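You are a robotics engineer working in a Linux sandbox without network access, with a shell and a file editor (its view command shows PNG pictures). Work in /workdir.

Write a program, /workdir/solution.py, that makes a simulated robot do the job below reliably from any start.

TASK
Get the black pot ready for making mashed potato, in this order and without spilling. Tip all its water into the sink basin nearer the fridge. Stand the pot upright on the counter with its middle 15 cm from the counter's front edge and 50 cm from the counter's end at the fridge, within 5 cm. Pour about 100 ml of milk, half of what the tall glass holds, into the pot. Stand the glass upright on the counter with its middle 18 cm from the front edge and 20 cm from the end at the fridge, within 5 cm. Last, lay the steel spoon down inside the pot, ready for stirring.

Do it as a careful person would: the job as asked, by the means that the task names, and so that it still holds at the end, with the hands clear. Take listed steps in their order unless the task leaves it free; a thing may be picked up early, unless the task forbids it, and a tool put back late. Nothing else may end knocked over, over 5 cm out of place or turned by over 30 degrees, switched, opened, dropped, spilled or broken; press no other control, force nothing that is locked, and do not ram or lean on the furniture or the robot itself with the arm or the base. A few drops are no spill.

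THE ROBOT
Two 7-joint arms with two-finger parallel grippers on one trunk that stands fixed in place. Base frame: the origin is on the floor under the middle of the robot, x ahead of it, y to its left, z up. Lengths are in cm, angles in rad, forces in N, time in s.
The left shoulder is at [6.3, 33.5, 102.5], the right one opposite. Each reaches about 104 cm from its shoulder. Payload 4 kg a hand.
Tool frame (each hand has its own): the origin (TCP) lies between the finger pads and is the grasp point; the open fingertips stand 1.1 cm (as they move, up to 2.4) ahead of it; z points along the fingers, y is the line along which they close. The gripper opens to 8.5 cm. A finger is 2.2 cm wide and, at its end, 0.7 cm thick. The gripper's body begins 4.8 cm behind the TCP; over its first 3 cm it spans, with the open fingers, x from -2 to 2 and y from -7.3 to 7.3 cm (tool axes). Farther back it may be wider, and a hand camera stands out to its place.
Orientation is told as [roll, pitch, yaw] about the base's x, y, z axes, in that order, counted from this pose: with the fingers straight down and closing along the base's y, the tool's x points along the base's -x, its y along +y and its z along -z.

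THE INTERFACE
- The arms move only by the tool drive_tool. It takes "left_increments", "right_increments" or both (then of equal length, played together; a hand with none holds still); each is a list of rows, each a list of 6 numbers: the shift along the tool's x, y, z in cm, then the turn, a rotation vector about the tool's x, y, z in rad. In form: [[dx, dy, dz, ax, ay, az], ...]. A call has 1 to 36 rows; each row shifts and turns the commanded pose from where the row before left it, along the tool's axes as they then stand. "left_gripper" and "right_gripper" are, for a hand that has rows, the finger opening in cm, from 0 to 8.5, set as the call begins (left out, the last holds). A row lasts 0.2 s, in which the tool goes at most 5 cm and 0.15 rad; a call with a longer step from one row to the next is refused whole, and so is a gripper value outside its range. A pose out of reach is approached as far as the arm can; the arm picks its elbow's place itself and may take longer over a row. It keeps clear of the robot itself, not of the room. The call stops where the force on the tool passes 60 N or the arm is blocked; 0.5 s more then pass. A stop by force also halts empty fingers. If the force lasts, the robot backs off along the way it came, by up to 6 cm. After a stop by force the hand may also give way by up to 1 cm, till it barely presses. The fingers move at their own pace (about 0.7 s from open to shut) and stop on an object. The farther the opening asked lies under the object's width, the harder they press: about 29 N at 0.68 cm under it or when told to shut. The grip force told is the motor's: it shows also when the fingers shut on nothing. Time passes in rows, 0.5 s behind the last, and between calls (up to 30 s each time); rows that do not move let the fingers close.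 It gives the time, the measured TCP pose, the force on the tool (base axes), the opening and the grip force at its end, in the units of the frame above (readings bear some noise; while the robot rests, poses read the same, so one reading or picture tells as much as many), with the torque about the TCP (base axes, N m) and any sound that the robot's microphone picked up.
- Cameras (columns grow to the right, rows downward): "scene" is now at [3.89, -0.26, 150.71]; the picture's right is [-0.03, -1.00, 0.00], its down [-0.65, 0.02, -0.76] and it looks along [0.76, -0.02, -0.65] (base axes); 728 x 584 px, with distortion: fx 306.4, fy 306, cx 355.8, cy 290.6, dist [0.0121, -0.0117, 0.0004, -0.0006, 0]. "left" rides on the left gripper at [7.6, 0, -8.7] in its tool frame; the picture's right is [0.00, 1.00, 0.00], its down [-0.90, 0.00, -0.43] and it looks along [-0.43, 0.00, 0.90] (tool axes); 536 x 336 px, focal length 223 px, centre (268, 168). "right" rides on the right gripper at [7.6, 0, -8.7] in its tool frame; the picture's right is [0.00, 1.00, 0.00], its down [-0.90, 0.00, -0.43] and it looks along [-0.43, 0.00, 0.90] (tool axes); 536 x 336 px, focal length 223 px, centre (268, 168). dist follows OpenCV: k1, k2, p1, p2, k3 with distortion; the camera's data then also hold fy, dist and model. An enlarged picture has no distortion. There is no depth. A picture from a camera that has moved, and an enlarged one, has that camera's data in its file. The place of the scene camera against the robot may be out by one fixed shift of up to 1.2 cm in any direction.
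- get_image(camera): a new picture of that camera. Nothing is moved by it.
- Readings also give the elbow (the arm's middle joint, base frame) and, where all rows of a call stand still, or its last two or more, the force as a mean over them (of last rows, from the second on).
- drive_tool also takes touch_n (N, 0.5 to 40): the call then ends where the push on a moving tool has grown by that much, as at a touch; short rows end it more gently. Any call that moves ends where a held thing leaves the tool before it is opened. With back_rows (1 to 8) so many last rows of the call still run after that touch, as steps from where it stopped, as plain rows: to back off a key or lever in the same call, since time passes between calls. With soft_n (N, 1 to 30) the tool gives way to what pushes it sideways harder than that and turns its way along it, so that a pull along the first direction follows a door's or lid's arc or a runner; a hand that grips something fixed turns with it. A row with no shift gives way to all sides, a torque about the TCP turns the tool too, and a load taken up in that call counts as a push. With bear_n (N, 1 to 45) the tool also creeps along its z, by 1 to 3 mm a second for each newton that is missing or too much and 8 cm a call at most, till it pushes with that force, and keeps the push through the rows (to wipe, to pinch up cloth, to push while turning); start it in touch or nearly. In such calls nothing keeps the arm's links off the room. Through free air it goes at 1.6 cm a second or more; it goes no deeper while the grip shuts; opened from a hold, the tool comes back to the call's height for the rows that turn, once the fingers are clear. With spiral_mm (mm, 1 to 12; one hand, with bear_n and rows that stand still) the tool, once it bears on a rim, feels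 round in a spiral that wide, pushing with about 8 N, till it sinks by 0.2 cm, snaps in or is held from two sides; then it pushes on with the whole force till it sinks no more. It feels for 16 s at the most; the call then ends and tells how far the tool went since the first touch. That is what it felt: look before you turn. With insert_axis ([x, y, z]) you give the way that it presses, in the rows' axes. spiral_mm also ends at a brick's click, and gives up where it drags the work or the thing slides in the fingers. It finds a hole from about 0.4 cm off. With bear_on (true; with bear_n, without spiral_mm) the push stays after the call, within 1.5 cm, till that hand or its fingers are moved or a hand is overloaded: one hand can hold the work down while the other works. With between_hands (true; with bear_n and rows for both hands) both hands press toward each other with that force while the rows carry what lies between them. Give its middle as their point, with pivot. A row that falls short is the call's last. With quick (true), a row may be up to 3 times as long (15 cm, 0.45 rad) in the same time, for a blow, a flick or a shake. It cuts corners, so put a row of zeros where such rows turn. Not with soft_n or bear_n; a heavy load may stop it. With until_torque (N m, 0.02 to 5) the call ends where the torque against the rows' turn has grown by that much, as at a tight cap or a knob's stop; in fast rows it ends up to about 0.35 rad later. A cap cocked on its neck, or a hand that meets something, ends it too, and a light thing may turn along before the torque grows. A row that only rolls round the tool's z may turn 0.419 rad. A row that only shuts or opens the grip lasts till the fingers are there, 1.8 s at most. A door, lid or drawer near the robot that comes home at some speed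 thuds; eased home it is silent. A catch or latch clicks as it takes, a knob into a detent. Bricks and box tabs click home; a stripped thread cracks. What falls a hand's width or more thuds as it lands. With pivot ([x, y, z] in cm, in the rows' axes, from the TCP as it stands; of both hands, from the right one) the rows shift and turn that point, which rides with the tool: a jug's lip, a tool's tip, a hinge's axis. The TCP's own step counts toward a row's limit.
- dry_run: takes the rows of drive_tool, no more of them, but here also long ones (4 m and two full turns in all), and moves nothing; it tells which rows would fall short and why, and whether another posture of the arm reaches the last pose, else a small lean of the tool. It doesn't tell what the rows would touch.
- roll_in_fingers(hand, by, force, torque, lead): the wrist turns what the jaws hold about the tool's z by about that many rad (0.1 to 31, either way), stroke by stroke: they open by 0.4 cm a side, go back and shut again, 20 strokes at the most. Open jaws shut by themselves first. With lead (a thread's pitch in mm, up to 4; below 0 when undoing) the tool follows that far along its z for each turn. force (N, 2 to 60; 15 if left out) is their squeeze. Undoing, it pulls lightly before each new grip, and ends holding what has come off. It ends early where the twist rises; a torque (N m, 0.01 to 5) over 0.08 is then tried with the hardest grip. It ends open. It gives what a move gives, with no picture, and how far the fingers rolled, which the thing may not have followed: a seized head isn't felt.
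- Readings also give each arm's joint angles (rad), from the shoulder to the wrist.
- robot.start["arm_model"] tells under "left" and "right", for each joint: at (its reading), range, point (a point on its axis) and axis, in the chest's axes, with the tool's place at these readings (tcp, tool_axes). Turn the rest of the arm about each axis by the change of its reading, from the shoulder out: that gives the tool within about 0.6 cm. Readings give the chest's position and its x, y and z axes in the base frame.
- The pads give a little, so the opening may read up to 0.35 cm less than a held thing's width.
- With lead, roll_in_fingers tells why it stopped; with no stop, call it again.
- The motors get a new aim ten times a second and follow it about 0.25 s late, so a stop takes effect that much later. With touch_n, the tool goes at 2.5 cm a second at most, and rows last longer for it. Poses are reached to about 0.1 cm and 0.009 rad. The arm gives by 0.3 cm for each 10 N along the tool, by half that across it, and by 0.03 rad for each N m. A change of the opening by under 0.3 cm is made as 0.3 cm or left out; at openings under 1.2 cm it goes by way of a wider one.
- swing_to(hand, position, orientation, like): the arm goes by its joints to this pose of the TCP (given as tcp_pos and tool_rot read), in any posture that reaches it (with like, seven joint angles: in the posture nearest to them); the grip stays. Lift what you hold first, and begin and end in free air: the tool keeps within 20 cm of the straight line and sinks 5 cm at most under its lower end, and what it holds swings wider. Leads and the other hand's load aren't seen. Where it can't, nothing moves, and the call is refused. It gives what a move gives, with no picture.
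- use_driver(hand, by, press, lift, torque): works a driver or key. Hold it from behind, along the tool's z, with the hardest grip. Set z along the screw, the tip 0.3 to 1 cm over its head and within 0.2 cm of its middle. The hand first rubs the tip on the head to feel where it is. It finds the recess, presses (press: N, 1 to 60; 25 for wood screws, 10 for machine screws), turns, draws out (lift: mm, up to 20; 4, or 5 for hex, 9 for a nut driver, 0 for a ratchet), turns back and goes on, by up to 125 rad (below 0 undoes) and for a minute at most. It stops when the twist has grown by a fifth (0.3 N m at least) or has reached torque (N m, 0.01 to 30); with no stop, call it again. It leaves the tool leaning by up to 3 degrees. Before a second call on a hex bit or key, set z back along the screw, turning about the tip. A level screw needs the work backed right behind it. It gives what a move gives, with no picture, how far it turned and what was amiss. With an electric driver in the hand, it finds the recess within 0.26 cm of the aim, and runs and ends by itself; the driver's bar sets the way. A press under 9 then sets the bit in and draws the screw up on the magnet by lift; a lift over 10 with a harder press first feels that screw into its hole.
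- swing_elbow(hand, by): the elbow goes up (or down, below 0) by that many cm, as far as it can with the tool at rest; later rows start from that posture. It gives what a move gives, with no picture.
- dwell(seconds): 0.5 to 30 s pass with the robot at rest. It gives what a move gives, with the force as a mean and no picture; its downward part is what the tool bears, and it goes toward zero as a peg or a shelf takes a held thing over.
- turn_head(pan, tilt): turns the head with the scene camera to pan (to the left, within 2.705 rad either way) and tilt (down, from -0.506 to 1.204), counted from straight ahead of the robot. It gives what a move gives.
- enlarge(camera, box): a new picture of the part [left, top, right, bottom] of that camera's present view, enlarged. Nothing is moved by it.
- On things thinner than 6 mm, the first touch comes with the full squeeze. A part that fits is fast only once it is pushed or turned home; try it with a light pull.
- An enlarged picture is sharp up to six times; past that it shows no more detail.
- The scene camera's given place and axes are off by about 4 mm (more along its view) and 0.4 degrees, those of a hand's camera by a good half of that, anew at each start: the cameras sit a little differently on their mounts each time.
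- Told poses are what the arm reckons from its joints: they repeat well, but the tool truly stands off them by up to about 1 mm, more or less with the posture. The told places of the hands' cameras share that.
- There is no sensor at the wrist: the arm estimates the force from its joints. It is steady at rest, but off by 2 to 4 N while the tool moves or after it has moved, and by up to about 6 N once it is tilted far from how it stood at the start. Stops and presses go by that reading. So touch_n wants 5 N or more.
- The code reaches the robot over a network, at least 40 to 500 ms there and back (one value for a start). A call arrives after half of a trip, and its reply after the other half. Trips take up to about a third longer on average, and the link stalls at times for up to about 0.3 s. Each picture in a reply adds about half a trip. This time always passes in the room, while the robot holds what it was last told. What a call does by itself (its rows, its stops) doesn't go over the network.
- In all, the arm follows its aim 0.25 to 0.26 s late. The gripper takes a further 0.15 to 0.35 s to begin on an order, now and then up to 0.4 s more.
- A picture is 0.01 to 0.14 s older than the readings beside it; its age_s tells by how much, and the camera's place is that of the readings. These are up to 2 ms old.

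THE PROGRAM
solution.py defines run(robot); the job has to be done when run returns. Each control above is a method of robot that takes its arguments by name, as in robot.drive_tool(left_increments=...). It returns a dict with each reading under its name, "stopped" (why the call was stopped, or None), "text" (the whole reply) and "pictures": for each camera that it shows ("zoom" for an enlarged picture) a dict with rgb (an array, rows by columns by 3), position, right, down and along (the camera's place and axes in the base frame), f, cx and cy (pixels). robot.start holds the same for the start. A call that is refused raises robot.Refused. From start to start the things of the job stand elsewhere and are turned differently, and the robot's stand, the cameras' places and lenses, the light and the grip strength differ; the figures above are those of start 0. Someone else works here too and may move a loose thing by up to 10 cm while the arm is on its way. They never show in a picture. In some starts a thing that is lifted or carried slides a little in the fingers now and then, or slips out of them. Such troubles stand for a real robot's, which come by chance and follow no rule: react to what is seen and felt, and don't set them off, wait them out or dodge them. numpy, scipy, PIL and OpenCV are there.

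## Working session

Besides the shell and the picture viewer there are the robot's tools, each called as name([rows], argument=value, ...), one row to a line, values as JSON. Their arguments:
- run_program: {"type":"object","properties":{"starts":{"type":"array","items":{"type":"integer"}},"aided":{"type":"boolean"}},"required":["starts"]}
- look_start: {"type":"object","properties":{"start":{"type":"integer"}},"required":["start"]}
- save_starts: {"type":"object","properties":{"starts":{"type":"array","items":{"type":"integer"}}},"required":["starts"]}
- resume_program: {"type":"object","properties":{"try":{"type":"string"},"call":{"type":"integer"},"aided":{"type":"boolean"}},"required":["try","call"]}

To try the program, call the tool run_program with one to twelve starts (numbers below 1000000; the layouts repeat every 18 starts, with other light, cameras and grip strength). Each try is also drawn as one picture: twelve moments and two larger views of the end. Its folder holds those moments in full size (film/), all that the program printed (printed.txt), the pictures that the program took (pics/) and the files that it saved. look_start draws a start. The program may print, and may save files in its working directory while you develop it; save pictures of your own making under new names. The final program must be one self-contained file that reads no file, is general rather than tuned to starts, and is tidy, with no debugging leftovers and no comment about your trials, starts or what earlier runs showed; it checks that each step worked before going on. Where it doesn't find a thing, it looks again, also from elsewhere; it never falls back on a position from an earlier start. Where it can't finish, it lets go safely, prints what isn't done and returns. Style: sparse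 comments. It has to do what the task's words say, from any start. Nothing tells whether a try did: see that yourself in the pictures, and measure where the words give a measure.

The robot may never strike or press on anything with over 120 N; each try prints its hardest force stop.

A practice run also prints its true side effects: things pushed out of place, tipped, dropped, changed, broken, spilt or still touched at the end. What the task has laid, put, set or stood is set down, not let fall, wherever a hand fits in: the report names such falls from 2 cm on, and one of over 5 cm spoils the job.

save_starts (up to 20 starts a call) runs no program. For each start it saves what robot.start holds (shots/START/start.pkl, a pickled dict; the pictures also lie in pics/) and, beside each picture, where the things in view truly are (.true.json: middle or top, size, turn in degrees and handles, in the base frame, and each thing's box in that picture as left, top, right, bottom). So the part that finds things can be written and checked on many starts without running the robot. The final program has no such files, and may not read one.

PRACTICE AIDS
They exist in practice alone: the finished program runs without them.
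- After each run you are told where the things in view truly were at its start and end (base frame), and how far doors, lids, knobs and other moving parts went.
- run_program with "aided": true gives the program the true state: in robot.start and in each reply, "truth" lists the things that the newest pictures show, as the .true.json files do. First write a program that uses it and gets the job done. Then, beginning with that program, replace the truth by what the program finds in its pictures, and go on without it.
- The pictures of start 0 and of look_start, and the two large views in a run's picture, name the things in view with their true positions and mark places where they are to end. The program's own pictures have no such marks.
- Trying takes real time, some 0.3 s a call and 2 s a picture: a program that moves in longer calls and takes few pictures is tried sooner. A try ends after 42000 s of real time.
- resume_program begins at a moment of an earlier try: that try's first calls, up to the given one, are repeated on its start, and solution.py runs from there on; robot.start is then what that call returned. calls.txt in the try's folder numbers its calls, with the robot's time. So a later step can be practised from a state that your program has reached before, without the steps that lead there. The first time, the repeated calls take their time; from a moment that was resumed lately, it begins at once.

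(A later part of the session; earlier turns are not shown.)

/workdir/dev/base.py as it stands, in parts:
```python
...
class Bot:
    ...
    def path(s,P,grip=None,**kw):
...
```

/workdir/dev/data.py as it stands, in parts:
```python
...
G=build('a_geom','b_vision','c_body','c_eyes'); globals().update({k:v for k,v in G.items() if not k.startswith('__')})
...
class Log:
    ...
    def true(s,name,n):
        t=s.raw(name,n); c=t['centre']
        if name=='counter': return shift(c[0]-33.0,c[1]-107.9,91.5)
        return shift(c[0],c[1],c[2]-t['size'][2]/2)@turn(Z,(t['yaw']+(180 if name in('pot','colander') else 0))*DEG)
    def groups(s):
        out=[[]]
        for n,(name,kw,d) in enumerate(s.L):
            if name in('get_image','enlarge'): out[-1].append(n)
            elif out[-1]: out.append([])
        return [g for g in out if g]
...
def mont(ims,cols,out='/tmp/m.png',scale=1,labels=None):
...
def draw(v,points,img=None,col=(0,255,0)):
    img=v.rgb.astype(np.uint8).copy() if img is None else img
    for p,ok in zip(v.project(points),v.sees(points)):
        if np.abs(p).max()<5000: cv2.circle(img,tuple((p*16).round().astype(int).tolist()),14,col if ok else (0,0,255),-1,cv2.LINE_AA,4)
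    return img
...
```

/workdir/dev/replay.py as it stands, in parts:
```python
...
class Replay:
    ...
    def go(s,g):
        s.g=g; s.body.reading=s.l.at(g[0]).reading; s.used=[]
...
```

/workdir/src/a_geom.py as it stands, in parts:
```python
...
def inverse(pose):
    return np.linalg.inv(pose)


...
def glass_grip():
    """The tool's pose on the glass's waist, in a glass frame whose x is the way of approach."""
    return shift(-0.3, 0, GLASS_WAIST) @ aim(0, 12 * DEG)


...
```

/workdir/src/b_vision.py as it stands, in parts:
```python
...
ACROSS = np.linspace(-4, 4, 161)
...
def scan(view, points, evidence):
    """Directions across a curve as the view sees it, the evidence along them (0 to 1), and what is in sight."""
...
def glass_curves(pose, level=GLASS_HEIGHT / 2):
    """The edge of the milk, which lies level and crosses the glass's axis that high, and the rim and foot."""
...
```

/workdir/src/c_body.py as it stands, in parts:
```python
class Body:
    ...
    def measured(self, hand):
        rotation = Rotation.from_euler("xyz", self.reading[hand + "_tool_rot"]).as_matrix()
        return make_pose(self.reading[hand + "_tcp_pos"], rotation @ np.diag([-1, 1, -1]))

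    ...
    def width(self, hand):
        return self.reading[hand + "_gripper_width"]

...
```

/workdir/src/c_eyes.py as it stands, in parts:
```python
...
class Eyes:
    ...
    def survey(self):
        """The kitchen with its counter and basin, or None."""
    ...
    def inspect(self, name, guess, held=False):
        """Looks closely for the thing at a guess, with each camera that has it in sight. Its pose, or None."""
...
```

```bash
cd /workdir; cat >> dev/replay.py <<'E'
def shares(views,curves):
    out=[]
    for v in views:
        row=[]
        for c,ev in curves:
            _,st,seen=scan(v,c,ev); row.append('%.2f(%2d)'%(st[seen][:,np.abs(ACROSS)<.3].max(axis=1).mean() if seen.any() else 0,99*seen.mean()))
        out.append(' '.join(row))
    return ' | '.join(out)
E
cat > /tmp/t.py <<'E'
import sys,time; sys.path.insert(0,'dev')
from replay import *
plain=G['match']; last=[]
def m(*a): r=plain(*a); last.append((r,a[1])); return r
G['match']=m; ims=[]
for run in ['008_start7','008_start8','008_start14','008_start12']:
    r=Replay(run); gs=r.l.groups(); r.go(gs[0]); K=r.eyes.survey(); k=0
    for g in gs[1:]:
        r.go(g); b=r.body; K.things['pot']=r.l.true('pot',g[-1]); P=b.measured('left')@inverse(glass_grip())
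        if 5<b.width('left')<7.5 and P[2,2]>.95:
            r.eyes.inspect('glass',P,True); (a,P,lv),vs=last[-1]; print(run,'%.2f'%a,r.used,shares(vs,glass_curves(P,lv))); k+=1
            if a<.36 and run!='008_start7': ims+=[cv2.resize(draw(v,np.vstack([c for c,_ in glass_curves(P,lv)])[::5]),None,fx=336/v.rgb.shape[0],fy=336/v.rgb.shape[0],interpolation=cv2.INTER_AREA) for v in vs]
mont(ims,3,scale=.9)
E
python /tmp/t.py
```

```text
008_start7 0.33 [73, 74, 75] 0.95(99) 0.00( 0) 0.30(99) | 0.89(99) 0.88(99) 0.02(67) | 0.93(33) 1.00(99) 0.00( 0)
008_start7 0.62 [80, 81, 82] 0.96(99) 0.00( 0) 0.48(99) | 0.95(99) 0.99(99) 0.27(41) | 0.94(67) 0.85(99) 0.00(13)
008_start7 0.62 [90, 91, 92] 0.95(99) 0.00( 0) 0.48(99) | 0.95(99) 0.99(99) 0.28(39) | 0.93(67) 0.86(99) 0.00(12)
008_start7 0.47 [95, 96, 97] 0.90(99) 0.00( 0) 0.41(99) | 0.85(91) 0.86(99) 0.11(70) | 0.92(50) 0.93(99) 0.05(18)
008_start8 0.29 [73, 74, 75] 0.92(99) 0.00( 0) 0.29(97) | 0.91(99) 0.93(99) 0.10(61) | 0.87(67) 0.95(99) 0.00( 8)
008_start8 0.59 [80, 81, 82] 0.94(99) 0.00( 0) 0.46(94) | 0.91(99) 0.99(99) 0.23(43) | 0.90(67) 0.76(99) 0.00( 6)
008_start8 0.57 [90, 91, 92] 0.92(99) 0.00( 0) 0.45(94) | 0.92(99) 0.99(99) 0.22(43) | 0.86(67) 0.73(99) 0.00( 7)
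008_start8 0.46 [95, 96, 97] 0.91(99) 0.00( 0) 0.39(92) | 0.74(97) 0.85(99) 0.14(69) | 0.84(52) 0.94(99) 0.08(11)
008_start14 0.25 [74, 75, 76] 0.82(99) 0.00( 0) 0.23(99) | 0.82(99) 0.82(99) 0.00(61) | 0.66(44) 0.88(99) 0.00( 0)
008_start14 0.64 [81, 82, 83] 0.88(99) 0.00( 0) 0.46(99) | 0.66(99) 0.95(92) 0.24(28) | 0.86(44) 0.84(99) 0.00( 0)
008_start14 0.62 [91, 92, 93] 0.88(99) 0.00( 0) 0.46(99) | 0.72(99) 0.98(99) 0.22(29) | 0.85(46) 0.86(99) 0.00( 0)
008_start14 0.42 [96, 97, 98] 0.85(99) 0.00( 0) 0.37(99) | 0.82(85) 0.86(99) 0.00(57) | 0.56(48) 0.97(99) 0.00( 0)
008_start12 0.45 [73, 74, 75] 0.91(99) 0.00( 0) 0.31(99) | 0.51(47) 0.20(89) 0.00( 3) | 0.38(85) 0.42(99) 0.04(15)
008_start12 0.53 [80, 81, 82] 0.92(99) 0.00( 0) 0.26(99) | 0.35(99) 0.25(87) 0.27(33) | 0.69(42) 0.20(99) 0.00( 4)
008_start12 0.51 [90, 91, 92] 0.92(99) 0.00( 0) 0.26(99) | 0.40(99) 0.31(89) 0.26(34) | 0.70(44) 0.25(99) 0.00( 4)
008_start12 0.35 [95, 96, 97] 0.91(99) 0.00( 0) 0.21(99) | 0.45(81) 0.33(99) 0.01(45) | 0.33(55) 0.60(99) 0.06(11)
```

View /tmp/m.png

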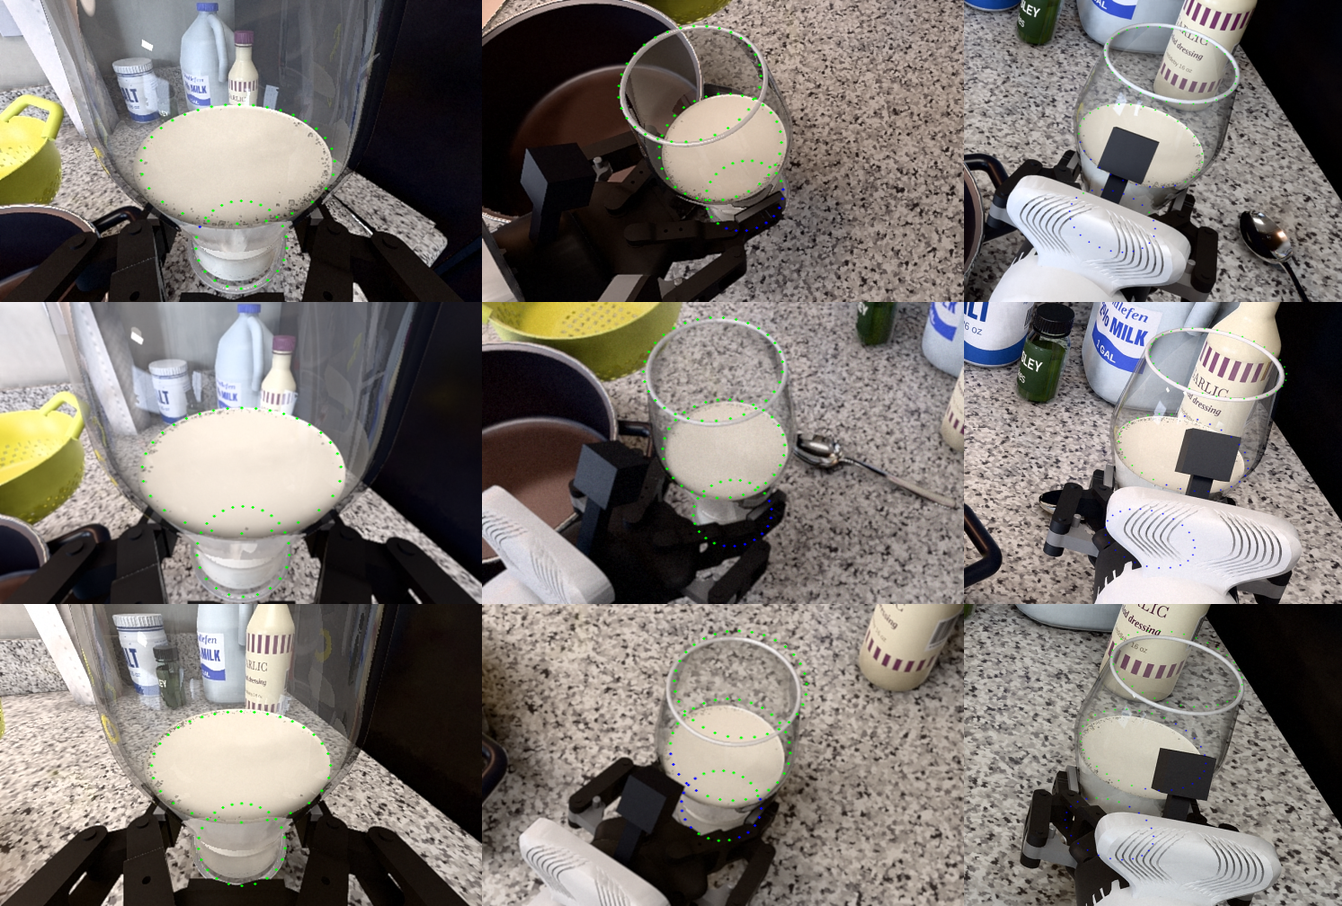

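```bash
cd /workdir; ls; wc -l src/*.py; cat src/c_eyes.py
```

```text
dev
pics
runs
shots
solution.py
src
src_old
start0
  292 src/a_geom.py
  267 src/b_vision.py
   80 src/c_body.py
  148 src/c_eyes.py
  200 src/d_plan.py
  344 src/e_job.py
   17 src/y_dry.py
   68 src/z_log.py
 1416 total


# How each thing is looked at: its curves, the heights of its middle and its grip, its size, the agreement
# from which it counts as seen, and the doubts about its shift, turn and milk as it stands and as it is held.
Sight = namedtuple("Sight", "curves middle grip size least standing held")
SIGHTS = {
    "pot": Sight(pot_curves, 7, HANDLE_HEIGHT, 19, 0.3, (1, 1, 0, 0, 0, 0.08), (0.7, 0.2, 0.5, 0.03, 0.15, 0.03)),
    "glass": Sight(glass_curves, 7.5, GLASS_WAIST, 10, 0.35, (1, 1, 0, 0, 0, 0, 0.7), (0.5, 0.1, 0.5, 0.02, 0.12, 0, 0.7)),
    "spoon": Sight(spoon_curves, 1, 0, 12, 0.42, (1, 0.5, 0, 0, 0, 0.08), None),
    "colander": Sight(colander_curves, 8, 0, 17, 0.3, (2, 2, 0, 0, 0, 0), None),
}


def match(name, views, guess, doubts):
    """Fits a thing near a guess. Returns the agreement, the pose and, for the glass, the milk's level."""
    sight = SIGHTS[name]

    def pose_of(values):
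        return guess @ shift(z=sight.grip) @ from_twist(values[:6]) @ shift(z=-sight.grip)

    def from_level(level):
        agreement, values = fit(views, lambda values: sight.curves(pose_of(values), *level + values[6:]), doubts)
        return agreement, pose_of(values), level + values[6:].sum()

    return max(map(from_level, (3.5, 5.5, 7.5, 9.5) if name == "glass" else (0,)), key=itemgetter(0))


def standing(position, yaw=0.0):
    return shift(*position[:2], COUNTER_HEIGHT) @ turn(Z, yaw)


def guesses(name, views, counter, level):
    """Rough poses at which the thing may be, the likeliest first."""
    if name == "pot":
        found = search(views, darkness, grid(counter, [(-15, 55), (15, 95)], 0.5, 10), [(0, 0, POT_RADIUS)], 1.5)
        rims = [fit_flat(views, lambda pose: pot_curves(pose)[:1], standing(point), (1, 1, 0))[1]
                for point, _ in found[:3]]
        poses = [rim @ turn(Z, handle_yaw(views, rim)) for rim in rims]
    elif name == "colander":
        found = search(views, yellowness, grid(counter, [(0, 66), (0, 100)], 0.5, 9), [(0, 0, COLANDER_RADIUS)], 4)
        poses = [fit_flat(views, colander_curves, standing(found[0][0]), (2, 2, 0), 1.5)[1]]
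    elif name == "glass":
        found = search(views, milkiness, grid(counter, [(-5, 50), (-5, 56)], 0.25, level - 1), [(0, 0, 3)], 4)
        poses = [standing(point) for point, _ in found[:3]]
    else:
        area = [(-8, 50), (-8, 60)]
        along = np.arange(-9, 9.1, 0.5)
        found = search(views, darkness, grid(counter, area, 0.25, 1), np.c_[along, 0 * along, spoon_width(along)], 1.2,
                       range(0, 360, 5), (grid(np.eye(4), area, 0.25) > (-1, 0.5, -1)).all(axis=2))
        poses = [standing(point, yaw) for point, yaw in found[:12]]
    ranked = sorted((match(name, views, pose, SIGHTS[name].standing) for pose in poses), key=itemgetter(0), reverse=True)
    return [pose for _, pose, _ in ranked[:2]]


class Eyes:
    """Takes pictures, and keeps the kitchen up to date with what they show."""

    def __init__(self, body):
        self.body = body
        self.kitchen = None
        self.level = GLASS_HEIGHT / 2
        self.correction = np.eye(4)
        self.pictures = dict(body.robot.start["pictures"])
        self.mounts = {hand: inverse(body.measured(hand)) @ camera_pose(self.pictures[hand]) for hand in HANDS}

    def screens(self, name):
        """Spheres for all that may hide the named thing."""
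        things = self.kitchen.things if self.kitchen else {}
        others = [moved(things[other], spheres) for other, spheres in BULK.items() if other in things and other != name]
        return np.vstack([self.body.spheres(hand) for hand in HANDS] + others)

    def view(self, camera, picture, name):
        pose = camera_pose(picture)
        return View(picture, pose if camera in HANDS else pose @ self.correction, self.screens(name))

    def expected(self, camera, name):
        """The geometry of the camera's present view, without a new picture."""
        if camera in HANDS:
            return View(self.pictures[camera], self.body.measured(camera) @ self.mounts[camera], self.screens(name))
        return self.view(camera, self.pictures[camera], name)

    def whole(self, camera, name=None):
        self.pictures[camera] = self.body.robot.get_image(camera=camera)["pictures"][camera]
        return self.view(camera, self.pictures[camera], name)

    def close_up(self, camera, point, radius, name=None):
        view = self.expected(camera, name)
        half = view.size / view.size[1] * radius * view.focal / max(view.local(point)[2], 1)
        if half[1] > 0.45 * view.size[1]:
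            return self.whole(camera, name)
        middle = np.clip(view.project(point), half, view.size - half)
        box = np.r_[middle - half, middle + half].astype(int).tolist()
        return self.view(camera, self.body.robot.enlarge(camera=camera, box=box)["pictures"]["zoom"], name)

    def survey(self):
        """The kitchen with its counter and basin, or None."""
        left, right, scene = map(self.whole, CAMERAS)
        top = grid(standing((0, 0)), [(5, 95), (-95, 20)], 0.5)
        counter = standing(corner([scene], lambda view: -darkness(view), top) + (1.3, 0, 0))
        close = self.close_up("scene", place(counter, (18, 25, 0)), 30)
        pairs = granite_pairs(close, right, counter)
        if len(pairs) < 6:
            return None
        correction = camera_correction(close, pairs)
        self.correction, close.pose = self.correction @ correction, close.pose @ correction
        agreement, counter = fit_flat([right, close], counter_curves, counter, (2, 2, 0.05), 1.2)
        sink = self.close_up("scene", place(counter, (22, 80, 0)), 32)
        rough = make_pose(corner([left, sink], smoothness, grid(counter, [(-1, 55), (45, 130)], 0.5)), counter[:3, :3])
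        likeness, basin = max((fit_flat([sink], basin_curves, rough @ shift(x, y), (2, 2, 0), 1.2)
                               for x, y in product((-2, 2), (-3, 0, 3))), key=itemgetter(0))
        if min(agreement, likeness) < 0.35:
            return None
        self.kitchen = Kitchen(counter, basin)
        return self.kitchen

    def inspect(self, name, guess, held=False):
        """Looks closely for the thing at a guess, with each camera that has it in sight. Its pose, or None."""
        sight = SIGHTS[name]
        guess = guess if held else standing(guess[:3, 3], yaw_of(guess))
        outline = np.vstack([curve for curve, _ in sight.curves(guess)])
        views = [self.close_up(camera, place(guess, (0, 0, sight.middle)), sight.size, name)
                 for camera in (HANDS if held and name == "pot" else CAMERAS)
                 if self.expected(camera, name).sees(outline).mean() > 0.18]
        if not views:
            return None
        agreement, pose, level = match(name, views, guess, sight.held if held else sight.standing)
        if agreement < sight.least:
            return None
        if name == "glass":
            self.level = level
        self.kitchen.things[name] = pose
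        return pose

    def leads(self, name):
        if name in self.kitchen.things:
            yield self.kitchen.things[name]
        middle, radius = ((20, 22, 0), 30) if name in ("glass", "spoon") else ((25, 55, 5), 36)
        views = [self.whole(hand, name) for hand in HANDS]
        views.append(self.close_up("scene", place(self.kitchen.counter, middle), radius, name))
        yield from guesses(name, views, self.kitchen.counter, self.level)

    def find(self, name):
        """Looks where the thing was last seen and then all over the counter. Its pose, or None."""
        for guess in self.leads(name):
            pose = self.inspect(name, guess)
            if pose is not None:
                return pose
        return None
```

```bash
cd /workdir; cat src/a_geom.py src/b_vision.py
```

```text
"""Empty the black pot into the sink, pour half the milk into it and lay the spoon inside.

Lengths are in cm. The counter frame has its origin at the counter's front corner by the fridge,
x toward the wall, y toward the sink and z up from the top.
"""
from collections import namedtuple
from itertools import product
from operator import itemgetter

import cv2
import numpy as np
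from scipy import ndimage
from scipy.interpolate import PchipInterpolator
from scipy.optimize import brentq, least_squares
from scipy.spatial.transform import Rotation

HANDS = ("left", "right")
CAMERAS = (*HANDS, "scene")
SIDE = {"left": 1, "right": -1}
X, Y, Z = np.eye(3)
DEG = np.pi / 180

POT_GOAL = np.array([15.0, 50.0])
GLASS_GOAL = np.array([18.0, 20.0])
MILK_ML = 100.0

COUNTER_HEIGHT, COUNTER_LIP = 91.5, 3.0
BASIN_DEPTH, BASIN_WIDTH, BASIN_FLANGE = 42.0, 37.0, 3.0
POT_RADIUS, POT_HEIGHT, POT_FLOOR = 12.3, 10.6, 0.4
HANDLE_REACH, HANDLE_HEIGHT = 15.2, 8.8
HANDLE_LOOP = np.array([[4.0, 11.8], [3.7, 13.3], [3.3, 14.75], [2.4, 15.2], [1.2, 15.2], [0.0, 15.2]])
GLASS_Z = np.array([0.0, 1.0, 2.0, 3.3, 5.0, 6.0, 8.0, 9.7, 12.0, 15.0])
GLASS_R = np.array([3.1, 3.05, 2.85, 2.75, 3.15, 3.5, 4.2, 4.5, 4.35, 4.0])
GLASS_WALL, GLASS_FLOOR, GLASS_WAIST, GLASS_HEIGHT = 0.27, 0.9, 4.1, 15.0
COLANDER_RADIUS, COLANDER_HEIGHT = 11.4, 10.6


class Trouble(Exception):
    """A step did not work out."""


def shift(x=0.0, y=0.0, z=0.0):
    pose = np.eye(4)
    pose[:3, 3] = x, y, z
    return pose


def turn(axis, angle):
    x, y, z = axis
    cross = np.array([[0, -z, y, 0], [z, 0, -x, 0], [-y, x, 0, 0], [0, 0, 0, 0]])
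    return np.eye(4) + np.sin(angle) * cross + (1 - np.cos(angle)) * cross @ cross


def make_pose(position, rotation):
    pose = shift(*position)
    pose[:3, :3] = rotation
    return pose


def inverse(pose):
    return np.linalg.inv(pose)


def place(pose, points):
    return np.asarray(points, float) @ pose[:3, :3].T + pose[:3, 3]


def yaw_of(pose):
    return np.arctan2(pose[1, 0], pose[0, 0])


def twist(a, b):
    """The shift and rotation vector that lead from pose a to pose b, in a's axes."""
    step = inverse(a) @ b
    return np.r_[step[:3, 3], Rotation.from_matrix(step[:3, :3]).as_rotvec()]


def from_twist(step):
    return make_pose(step[:3], Rotation.from_rotvec(step[3:]).as_matrix())


def gap(a, b):
    step = twist(a, b)
    return np.linalg.norm(step[:3]), np.linalg.norm(step[3:])


def line(a, b, pace=3.0, spin=0.12, ease=False):
    distance, angle = gap(a, b)
    count = int(max(distance / pace, angle / spin) * (1.5 if ease else 1)) + 1
    shares = np.arange(1, count + 1) / count
    if ease:
        shares = shares ** 2 * (3 - 2 * shares)
    step = twist(a, b)
    return [a @ from_twist(step * share) for share in shares]


def chain(poses, pace=3.0, spin=0.12):
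    return [step for a, b in zip(poses, poses[1:]) for step in line(a, b, pace, spin)]


def aim(heading, dip):
    """Tool orientation with the fingers toward the heading, dipped below level, camera on top."""
    level = make_pose((0, 0, 0), np.c_[Z, -Y, X])
    return turn(Z, heading) @ turn(Y, dip) @ level


def ring(radius, height, count=90):
    angles = np.linspace(0, 2 * np.pi, count, endpoint=False)
    return np.c_[radius * np.cos(angles), radius * np.sin(angles), np.full(count, height)]


class Arm:
    """Kinematics of one arm, from the model that the robot tells."""

    def __init__(self, start, hand):
        model = start["arm_model"][hand]
        chest = shift(*start["chest position"])
        self.side = SIDE[hand]
        self.home = np.array(model["at"])
        self.low, self.high = np.array(model["range"]).T
        self.points = place(chest, model["point"])
        self.axes = np.array(model["axis"]) / np.linalg.norm(model["axis"], axis=1)[:, None]
        axes = Rotation.from_matrix(np.array(model["tool_axes"]).T).as_matrix()
        self.tool = chest @ make_pose(model["tcp"], axes)

    def forward(self, joints):
        link, points, axes = np.eye(4), [], []
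        for point, axis, angle in zip(self.points, self.axes, joints - self.home):
            points.append(place(link, point))
            axes.append(link[:3, :3] @ axis)
            link = link @ turn(axis, angle)
            link[:3, 3] = points[-1] - link[:3, :3] @ point
        return link @ self.tool, np.array(points), np.array(axes)

    def track(self, pose, joints):
        """The nearest joint angles that reach the pose, or None."""
        for _ in range(25):
            tool, points, axes = self.forward(joints)
            error = (twist(tool, pose).reshape(2, 3) @ tool[:3, :3].T / [[30], [1]]).ravel()
            if np.abs(error).max() < 1e-3:
                return joints
            jacobian = np.vstack([np.cross(axes, tool[:3, 3] - points).T / 30, axes.T])
            step = jacobian.T @ np.linalg.solve(jacobian @ jacobian.T + 1e-4 * np.eye(6), error)
            joints = np.clip(joints + step * min(1, 0.5 / np.abs(step).max()), self.low, self.high)
        return None

    def postures(self, path, joints):
        """The joint angles that the arm passes through along tool poses, or None."""
        passed = [joints]
        for pose in path:
            passed.append(self.track(pose, passed[-1]))
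            if passed[-1] is None:
                return None
        return passed

    def posture(self, pose, wrist_up=False):
        """Joint angles for the pose with the elbow up and the wrist bent down or up, or None."""
        wrist = place(pose, place(inverse(self.tool), self.points[5])) - self.points[1]
        upper, fore = np.linalg.norm(self.points[[3, 5]] - self.points[[1, 3]], axis=1)
        span = np.linalg.norm(wrist)
        if not upper - fore < span < upper + fore:
            return None
        elbow = np.arccos((span ** 2 - upper ** 2 - fore ** 2) / (2 * upper * fore))
        lean = np.arccos(wrist[2] / span) - np.arcsin(fore * np.sin(elbow) / span)
        joints = np.array([-self.side * np.arctan2(wrist[1], wrist[0]), lean, 0, elbow, 0, 0, 0])
        tool, _, axes = self.forward(joints)
        basis = np.c_[np.cross(axes[5], axes[4]), axes[5], axes[4]]
        rest = basis.T @ pose[:3, :3] @ tool[:3, :3].T @ basis
        sign = -1 if wrist_up else 1
        joints[4:] = (np.arctan2(sign * rest[1, 2], sign * rest[0, 2]),
                      sign * np.arccos(np.clip(rest[2, 2], -1, 1)),
                      np.arctan2(sign * rest[2, 1], -sign * rest[2, 0]))
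        return self.track(pose, np.clip(joints, self.low, self.high))

    def slack(self, joints):
        """How far the joints are from their ends and the elbow from straight."""
        return min((joints - self.low).min(), (self.high - joints).min(), joints[3] - 0.25)

    def spheres(self, joints):
        shoulder, elbow, wrist = self.forward(joints)[1][[1, 3, 5]]
        centres = np.vstack([np.linspace(shoulder, elbow, 7)[3:6], np.linspace(elbow, wrist, 6)])
        return np.c_[centres, [4.6, 4.6, 5.0, 6.5, 5.0, 4.4, 4.3, 4.6, 6.0]]


def hand_spheres(pose, opening):
    """The hand from fingertips to wrist, as rows of centre and radius."""
    half = opening / 2
    ahead = np.sqrt(33.05 - (half - 0.57) ** 2) - 4.4
    joint = np.array([0, half + 1.9, ahead - 4.0, 1.4])
    knuckle = np.array([0, 5.0 + 0.16 * half, -6.35 - 0.55 * half, 1.4])
    side = np.array([[0.6, half + 0.35, ahead + 0.6, 0.5], [-0.6, half + 0.35, ahead + 0.6, 0.5],
                     [0, half + 0.5, ahead - 1.2, 1.0], joint, (joint + knuckle) / 2, knuckle,
                     [5.3, 2.8, -15.6, 2.2]])
    body = np.array([[0, 0, -10, 3.8], [0, 0, -13, 3.9], [0, 0, -17, 3.9], [0, 0, -21, 4.0],
                     [0, 0, -26, 4.8], [8.2, 0, -10.1, 2.2], [-3.5, 0, -9.5, 1.9]])
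    return moved(pose, np.vstack([side, side * [1, -1, 1, 1], body]))


def moved(pose, spheres):
    return np.c_[place(pose, spheres[:, :3]), spheres[:, 3]]


def handle_points():
    loops = np.vstack([HANDLE_LOOP * signs for signs in product((1, -1), repeat=2)])
    return np.c_[loops, np.full(len(loops), HANDLE_HEIGHT)]


# Spheres along the pot's outline, and spheres that fill the things which may hide others.
POT_OUTLINE = np.insert(np.vstack([ring(POT_RADIUS - 0.7, POT_HEIGHT - 0.7, 48), ring(10.8, 0.7, 48), handle_points()]),
                        3, 0.7, axis=1)
BULK = {"pot": np.insert(np.vstack([ring(8.2, 7.2, 14), ring(7.8, 3.4, 14)]), 3, 3.5, axis=1),
        "glass": np.array([[0, 0, 2.5, 3.6], [0, 0, 8.5, 4.5], [0, 0, 12.0, 5.0]])}


class Kitchen:
    """What is known of the room: the frames of counter and basin and the poses of the things, in the base frame."""

    FURNITURE = np.array([
        [[-10, -90, -90], [70, -3.5, 90]],   # fridge
        [[31, -5, 45], [70, 70, 130]],       # wall cabinet
        [[35.5, 0, 0], [70, 13.5, 22]],      # bottles along the back
        [[44, 0, 0], [70, 46, 29]],
        [[41, 109, 0], [70, 122, 31]],       # tap
    ])

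    def __init__(self, counter, basin):
        self.counter, self.basin = counter, basin
        self.things = {}

    def at(self, x, y, z=0.0, yaw=0.0):
        return self.counter @ shift(x, y, z) @ turn(Z, yaw)

    def spot(self, pose):
        return place(inverse(self.counter), pose[:3, 3])[:2]

    def clearance(self, spheres, **changes):
        """Least distance from the spheres to furniture and things; changes move things or drop them."""
        points = spheres[:, :3]
        local = place(inverse(self.counter), points)[:, None]
        beyond = np.maximum(self.FURNITURE[:, 0] - local, local - self.FURNITURE[:, 1])
        distances = [np.linalg.norm(np.maximum(beyond, 0), axis=2).min(axis=1)]
        for name, pose in {**self.things, **changes}.items():
            if pose is None:
                continue
            local = place(inverse(pose), points)
            for x, y, radius, bottom, top in SHAPES[name]:
                across = np.hypot(local[:, 0] - x, local[:, 1] - y) - radius
                above = np.maximum(local[:, 2] - top, bottom - local[:, 2])
                inside = np.minimum(np.maximum(across, above), 0)
                distances.append(np.hypot(np.maximum(across, 0), np.maximum(above, 0)) + inside)
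        return (np.min(distances, axis=0) - spheres[:, 3]).min()


# Upright cylinders that enclose each thing: x, y, radius, bottom, top.
SHAPES = {
    "pot": [(0, 0, 11.8, 0, 9.6), (0, 0, POT_RADIUS, 9.6, POT_HEIGHT)]
           + [(x, y, 2.4, 7.9, 9.6) for x in (-2.4, 0, 2.4) for y in (-13.9, 13.9)],
    "glass": [(0, 0, 3.5, 0, 6), (0, 0, 4.55, 6, 13), (0, 0, 4.2, 13, GLASS_HEIGHT)],
    "colander": [(0, 0, 9, 0, 5), (0, 0, COLANDER_RADIUS, 5, COLANDER_HEIGHT), (0, 0, 13.5, 12.5, 14)],
    "spoon": [(x, 0, 1.0, 0, 1.8) for x in np.arange(-8.5, 4, 1.5)] + [(5.3, 0, 2, 0, 1.8), (7.5, 0, 2, 0, 1.8)],
}


def handle_grip(hand, lean):
    """The tool's pose on its handle in the pot's frame, leaning outward about the bar."""
    side = SIDE[hand]
    return shift(0, side * HANDLE_REACH, HANDLE_HEIGHT) @ turn(X, -side * lean) @ aim(0, np.pi / 2)


def glass_grip():
    """The tool's pose on the glass's waist, in a glass frame whose x is the way of approach."""
    return shift(-0.3, 0, GLASS_WAIST) @ aim(0, 12 * DEG)


def milk_volume(level):
    heights = np.linspace(GLASS_FLOOR, level, 200)
    areas = np.pi * (np.interp(heights, GLASS_Z, GLASS_R) - GLASS_WALL) ** 2
    return areas.mean() * (level - GLASS_FLOOR)


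def kept_volume(tilt):
    """What the glass holds below its lip at this tilt."""
    heights = np.linspace(GLASS_FLOOR, GLASS_HEIGHT, 300)
    radii = np.interp(heights, GLASS_Z, GLASS_R) - GLASS_WALL
    chord = np.clip((radii[-1] - (GLASS_HEIGHT - heights) / np.tan(tilt)) / radii, -1, 1)
    areas = radii ** 2 * (np.arccos(chord) - chord * np.sqrt(1 - chord ** 2))
    return areas.mean() * (GLASS_HEIGHT - GLASS_FLOOR)


def pouring_tilt(volume):
    """The tilt at which the glass keeps this much."""
    return brentq(lambda tilt: kept_volume(tilt) - volume, 0.1, 2.0)


def camera_pose(picture):
    return make_pose(picture["position"], np.c_[picture["right"], picture["down"], picture["along"]])


class View:
    """One picture, with its camera's geometry and the parts of the robot that may hide things."""

    def __init__(self, picture, pose, spheres):
        self.rgb = picture["rgb"].astype(np.float32)
        self.grey = self.rgb.mean(axis=2)
        self.white = max(np.percentile(self.grey, 88), 60)
        self.pose = pose
        self.focal, self.centre = picture["f"], np.array([picture["cx"], picture["cy"]])
        self.size = np.array(self.grey.shape[::-1])
        spheres = moved(inverse(self.pose), spheres) + (0, 0, 0, 0.6)
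        self.spheres = spheres[np.linalg.norm(spheres[:, :3], axis=1) > spheres[:, 3]]

    def local(self, points):
        return place(inverse(self.pose), points)

    def project(self, points):
        local = self.local(points)
        return self.centre + self.focal * local[..., :2] / np.maximum(local[..., 2:], 0.1)

    def sees(self, points):
        local, pixels = self.local(points), self.project(points)
        length = np.linalg.norm(local, axis=-1, keepdims=True)
        along = local / length @ self.spheres[:, :3].T
        pierced = (self.spheres[:, :3] ** 2).sum(axis=1) - along ** 2 < self.spheres[:, 3] ** 2
        hidden = (pierced & (along > 0) & (along < length + 1)).any(axis=-1)
        return ((pixels > 2) & (pixels < self.size - 3)).all(axis=-1) & ~hidden

    def read(self, image, points):
        return cv2.remap(image, self.project(points).astype(np.float32), None, cv2.INTER_LINEAR,
                         borderMode=cv2.BORDER_REPLICATE)


def blur(image, sigma):
    return cv2.GaussianBlur(image, (0, 0), sigma)


# Cues: for each pixel, above zero where it looks so and below zero where it does not.

def darkness(view):
    return 2 - 5 * view.grey / view.white


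def yellowness(view):
    return 8 * (view.rgb[..., :2].min(axis=2) - view.rgb[..., 2]) / view.white - 2.2


def smoothness(view):
    grain = blur(np.abs(blur(view.grey, 0.8) - blur(view.grey, 2.5)), 2) / (blur(view.grey, 3) + 20)
    return 2 - 4 * grain / (np.median(grain[view.grey >= min(0.5 * view.white, view.grey.max())]) + 1e-4)


def milkiness(view):
    return np.minimum.reduce([smoothness(view), -darkness(view), -yellowness(view)])


def grid(frame, area, step, height=0.0):
    (x0, x1), (y0, y1) = area
    x, y = np.mgrid[x0:x1:step, y0:y1:step]
    return place(frame, np.dstack([x, y, np.full_like(x, height)]))


def overhead(views, cue, points):
    return sum(view.sees(points) * view.read(blur(np.clip(cue(view), -1, 1), 0.8), points) for view in views)


def search(views, cue, points, discs, band, yaws=(0,), usable=True):
    """Places (grid point, yaw) where a shape of discs (x, y, radius) stands out from the band around it, best first."""
    step = np.linalg.norm(points[1, 0] - points[0, 0])
    plan = usable * overhead(views, cue, points)
    discs = np.array(discs, float)
    half = round((np.hypot(*discs.T[:2]) + discs[:, 2] + band).max() / step)
    cells = grid(np.eye(4), [(-half, half + 1)] * 2, 1)[..., None, :2] * step
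    outside = (np.linalg.norm(cells - discs[:, :2], axis=3) - discs[:, 2]).min(axis=2)
    shape, around = outside < 0, (outside > step) & (outside < band)
    kernel = shape / shape.sum() - around / around.sum()
    scores = np.array([cv2.filter2D(plan, -1, ndimage.rotate(kernel, yaw, reshape=False, order=1),
                                    borderType=cv2.BORDER_CONSTANT) for yaw in yaws])
    best = scores.max(axis=0)
    peaks = sorted(np.argwhere(best == ndimage.maximum_filter(best, round(4 / step))), key=lambda at: -best[tuple(at)])
    return [(points[i, j], yaws[scores[:, i, j].argmax()] * DEG) for i, j in peaks]


ACROSS = np.linspace(-4, 4, 161)


def edge(mean, spread):
    """Evidence, across a curve, of a step with an even tone on at least one side."""
    step = np.linalg.norm(np.roll(mean, 2, axis=1) - np.roll(mean, -2, axis=1), axis=2) / 1.7
    return step / (np.minimum(np.roll(spread, 4, axis=1), np.roll(spread, -4, axis=1)) + 6)


def light_line(mean, spread):
    grey = mean.mean(axis=2)
    sides = (np.roll(grey, 6, axis=1) + np.roll(grey, -6, axis=1)) / 2
    return np.maximum(grey - sides, 0) / (0.5 * spread + 6)


def handle_bar(mean, spread):
    edges = np.sqrt(edge(mean, spread))
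    return np.roll(edges, 15, axis=1) * np.roll(edges, -15, axis=1)


def dense(points, count):
    lengths = np.r_[0, np.cumsum(np.linalg.norm(np.diff(points, axis=0), axis=1))]
    return PchipInterpolator(lengths, points)(np.linspace(0, lengths[-1], count))


def scan(view, points, evidence):
    """Directions across a curve as the view sees it, the evidence along them (0 to 1), and what is in sight."""
    across = np.cross(np.gradient(points, axis=0), points - view.pose[:3, 3])
    across /= np.linalg.norm(across, axis=1, keepdims=True)
    strip = view.read(view.rgb, points[:, None] + across[:, None] * ACROSS[:, None]) * (200 / view.white)
    mean = ndimage.uniform_filter1d(strip, 15, axis=0)
    spread = np.sqrt(np.abs(ndimage.uniform_filter1d(strip ** 2, 15, axis=0) - mean ** 2).mean(axis=2))
    strength = evidence(mean, spread)
    peak = ndimage.maximum_filter1d(strength, 7, axis=1)
    return across, strength ** 3 / (peak ** 3 + 8) * (np.abs(ACROSS) < 3), view.sees(points)


def fit(views, curves, doubts, reach=0.8):
    """Fits curves(values), a list of (points, evidence), to the views; each camera may be off a little.

    The values start at zero, and doubts are their likely sizes. Returns the agreement (0 to 1) and the values.
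    """
    count = len(doubts)
    middle = curves(np.zeros(count))[0][0].mean(axis=0)
    scales = np.r_[doubts, np.repeat([0.1 + 0.005 * np.linalg.norm(view.local(middle)) for view in views], 3)]
    state = np.zeros(len(scales))
    for width in np.geomspace(reach, 0.07, 6):
        values, slips = np.split(state * scales, [count])
        shapes = [curves(values + nudge) for nudge in np.vstack([np.zeros(count), 1e-3 * np.eye(count)])]
        points = np.array([np.vstack([curve for curve, _ in shape]) for shape in shapes])
        scans = [[scan(view, curve + slip, evidence) for curve, evidence in shapes[0]]
                 for view, slip in zip(views, slips.reshape(-1, 3))]
        across, strength, seen = (np.array([np.concatenate([one[part] for one in each]) for each in scans])
                                  for part in range(3))
        slope = np.dstack([np.einsum("knd,vnd->vnk", points[1:] - points[0], across) / 1e-3,
                           np.einsum("vw,vnd->vnwd", np.eye(len(views)), across).reshape(*seen.shape, -1)])
        slope, found, step = slope[seen][::3] * scales, strength[seen][::3], np.zeros(len(state))
        for _ in range(12):
            pull = found * np.exp(-0.5 * ((ACROSS - (slope @ step)[:, None]) / width) ** 2)
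            pull *= 0.15 / width ** 2 / (pull.sum(axis=1, keepdims=True) + 1)
            step = np.linalg.solve(slope.T * pull.sum(axis=1) @ slope + np.eye(len(state)),
                                   slope.T @ (pull @ ACROSS) - state)
        state += step
    starts = np.cumsum([0] + [len(curve) for curve, _ in shapes[0][:-1]])
    hits = (strength[..., np.abs(ACROSS) < 0.12].max(axis=2) * seen).sum(axis=0)
    shares = np.add.reduceat(hits + 0.02, starts) / np.add.reduceat(seen.sum(axis=0) + 0.05, starts)
    return 1 / np.mean(1 / shares), (state * scales)[:count]


def fit_flat(views, curves, guess, doubts, reach=0.8):
    """Fits curves(pose) by a shift and a turn on the level. Returns the agreement and the pose."""
    def pose_of(values):
        return guess @ shift(*values[:2]) @ turn(Z, values[2])

    agreement, values = fit(views, lambda values: curves(pose_of(values)), doubts, reach)
    return agreement, pose_of(values)


def counter_curves(pose):
    return [(place(pose, np.linspace((4, 0, 0), (36, 0, 0), 200)), edge),
            (place(pose, np.linspace((0, 3, -COUNTER_LIP), (0, 45, -COUNTER_LIP), 250)), edge)]


def basin_curves(pose):
    depth, width, flange = BASIN_DEPTH, BASIN_WIDTH, BASIN_FLANGE
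    sides = [((x, 3, 0), (x, width - 3, 0)) for x in (-flange, 0, depth)]
    sides += [((3, y, 0), (depth - 3, y, 0)) for y in (-flange, 0, width)]
    return [(place(pose, np.linspace(start, end, 120)), edge) for start, end in sides]


def colander_curves(pose):
    return [(place(pose, ring(COLANDER_RADIUS, COLANDER_HEIGHT, 300)), edge)]


def handle_loops(scale=1.0):
    loop = np.vstack([HANDLE_LOOP, HANDLE_LOOP[-2::-1] * (-1, 1)])
    middle = np.array([0, loop[0, 1]])
    handle = dense(np.c_[middle + scale * (loop - middle), np.full(len(loop), HANDLE_HEIGHT)], 90)[4:-4]
    return [handle, handle * (1, -1, 1)]


def pot_curves(pose):
    rim = ring(POT_RADIUS - 0.4, POT_HEIGHT - 0.35, 400)
    return [(place(pose, rim), light_line)] + [(place(pose, loop), handle_bar) for loop in handle_loops()]


def handle_yaw(views, pose):
    """The turn of the pot at which its handles are darker than what shows inside and around their loops."""
    yaws = np.arange(-90, 90, 2) * DEG
    loops = np.array([np.vstack(handle_loops(scale)) for scale in (0.6, 1, 1.4)])
    points = np.array([place(pose @ turn(Z, yaw), loops) for yaw in yaws]).swapaxes(0, 1)
    contrast = 0
    for view in views:
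        inside, bar, around = (view.read(blur(view.grey, 1) / view.white, part) for part in points)
        contrast += (np.clip(np.minimum(inside, around) - bar, 0, 0.3) * view.sees(points[1])).sum(axis=1)
    return yaws[contrast.argmax()]


def spoon_width(along):
    bowl = 1.95 * np.sqrt(np.maximum(1 - ((along - 6.45) / 3) ** 2, 0))
    return np.maximum(bowl, np.interp(along, (-9.45, -9, -7, 3.5, 9.45), (0.02, 0.55, 0.58, 0.27, 0.02)))


def spoon_curves(pose):
    along = np.linspace(-9.45, 9.45, 64)
    height = np.interp(along, (-9.45, -6, -3, 0, 2.5, 9.45), (0.2, 0.35, 0.75, 1.35, 1.65, 0.9))
    outline = dense(np.c_[along, spoon_width(along), height], 140)
    return [(place(pose, part * (1, side, 1)), edge) for side in (1, -1) for part in np.split(outline, [90])]


def glass_curves(pose, level=GLASS_HEIGHT / 2):
    """The edge of the milk, which lies level and crosses the glass's axis that high, and the rim and foot."""
    around, heights = ring(1, 0, 150), np.full(150, level)
    for _ in range(4):
        surface = around * (np.interp(heights, GLASS_Z, GLASS_R) - GLASS_WALL)[:, None]
        heights = level - surface @ pose[2, :3] / pose[2, 2]
    return [(place(pose, surface + np.outer(heights, Z)), edge),
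            (place(pose, ring(GLASS_R[-1] - 0.2, GLASS_HEIGHT - 0.12, 160)), light_line),
            (place(pose, ring(GLASS_R[0] - 0.1, 0.4, 120)), light_line)]


def granite_pairs(scene, view, frame):
    """Spots of the counter's top: where the scene camera and where a hand's camera sees the same grain."""
    step, size, margin = 0.125, 64, 32
    points = grid(frame, [(-2, 42), (-2, 72)], step)
    far, near = (blur(plan, 1.2) - blur(plan, 5) for plan in (each.read(each.grey, points) for each in (scene, view)))
    pairs = []
    for i, j in product(*(range(margin, length - size - margin, 48) for length in far.shape)):
        scores = cv2.matchTemplate(far[i - margin:i + size + margin, j - margin:j + size + margin],
                                   near[i:i + size, j:j + size], cv2.TM_CCOEFF_NORMED)
        di, dj = np.unravel_index(scores.argmax(), scores.shape)
        best = scores[di, dj]
        scores[max(di - 6, 0):di + 7, max(dj - 6, 0):dj + 7] = 0
        if best > max(0.3, 1.5 * scores.max()):
            i, j = i + size // 2, j + size // 2
            pairs.append((points[i + di - margin, j + dj - margin], points[i, j]))
    return pairs


def camera_correction(scene, pairs):
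    """The shift and turn of the scene camera, in its own axes, that make it agree with the hands' cameras."""
    seen, true = np.swapaxes(pairs, 0, 1)

    def misfit(step):
        sights = scene.local(seen), place(inverse(scene.pose @ from_twist(step)), true)
        apart = sights[0][:, :2] * sights[1][:, 2:] / sights[0][:, 2:] - sights[1][:, :2]
        return np.r_[apart.ravel() / 0.4, step / (1, 1, 1, 0.008, 0.008, 0.008)]

    return from_twist(least_squares(misfit, np.zeros(6), loss="soft_l1").x)


def corner(views, cue, points):
    """The grid point at the near right corner of a field that shows the cue."""
    pattern = np.full((66, 66), -1, np.float32)
    pattern[6:, 6:], pattern[13:, 13:] = 1, 0
    scores = cv2.matchTemplate(overhead(views, cue, points), pattern, cv2.TM_CCORR)
    i, j = np.unravel_index(scores.argmax(), scores.shape)
    return points[i + 6, j + 6]
```

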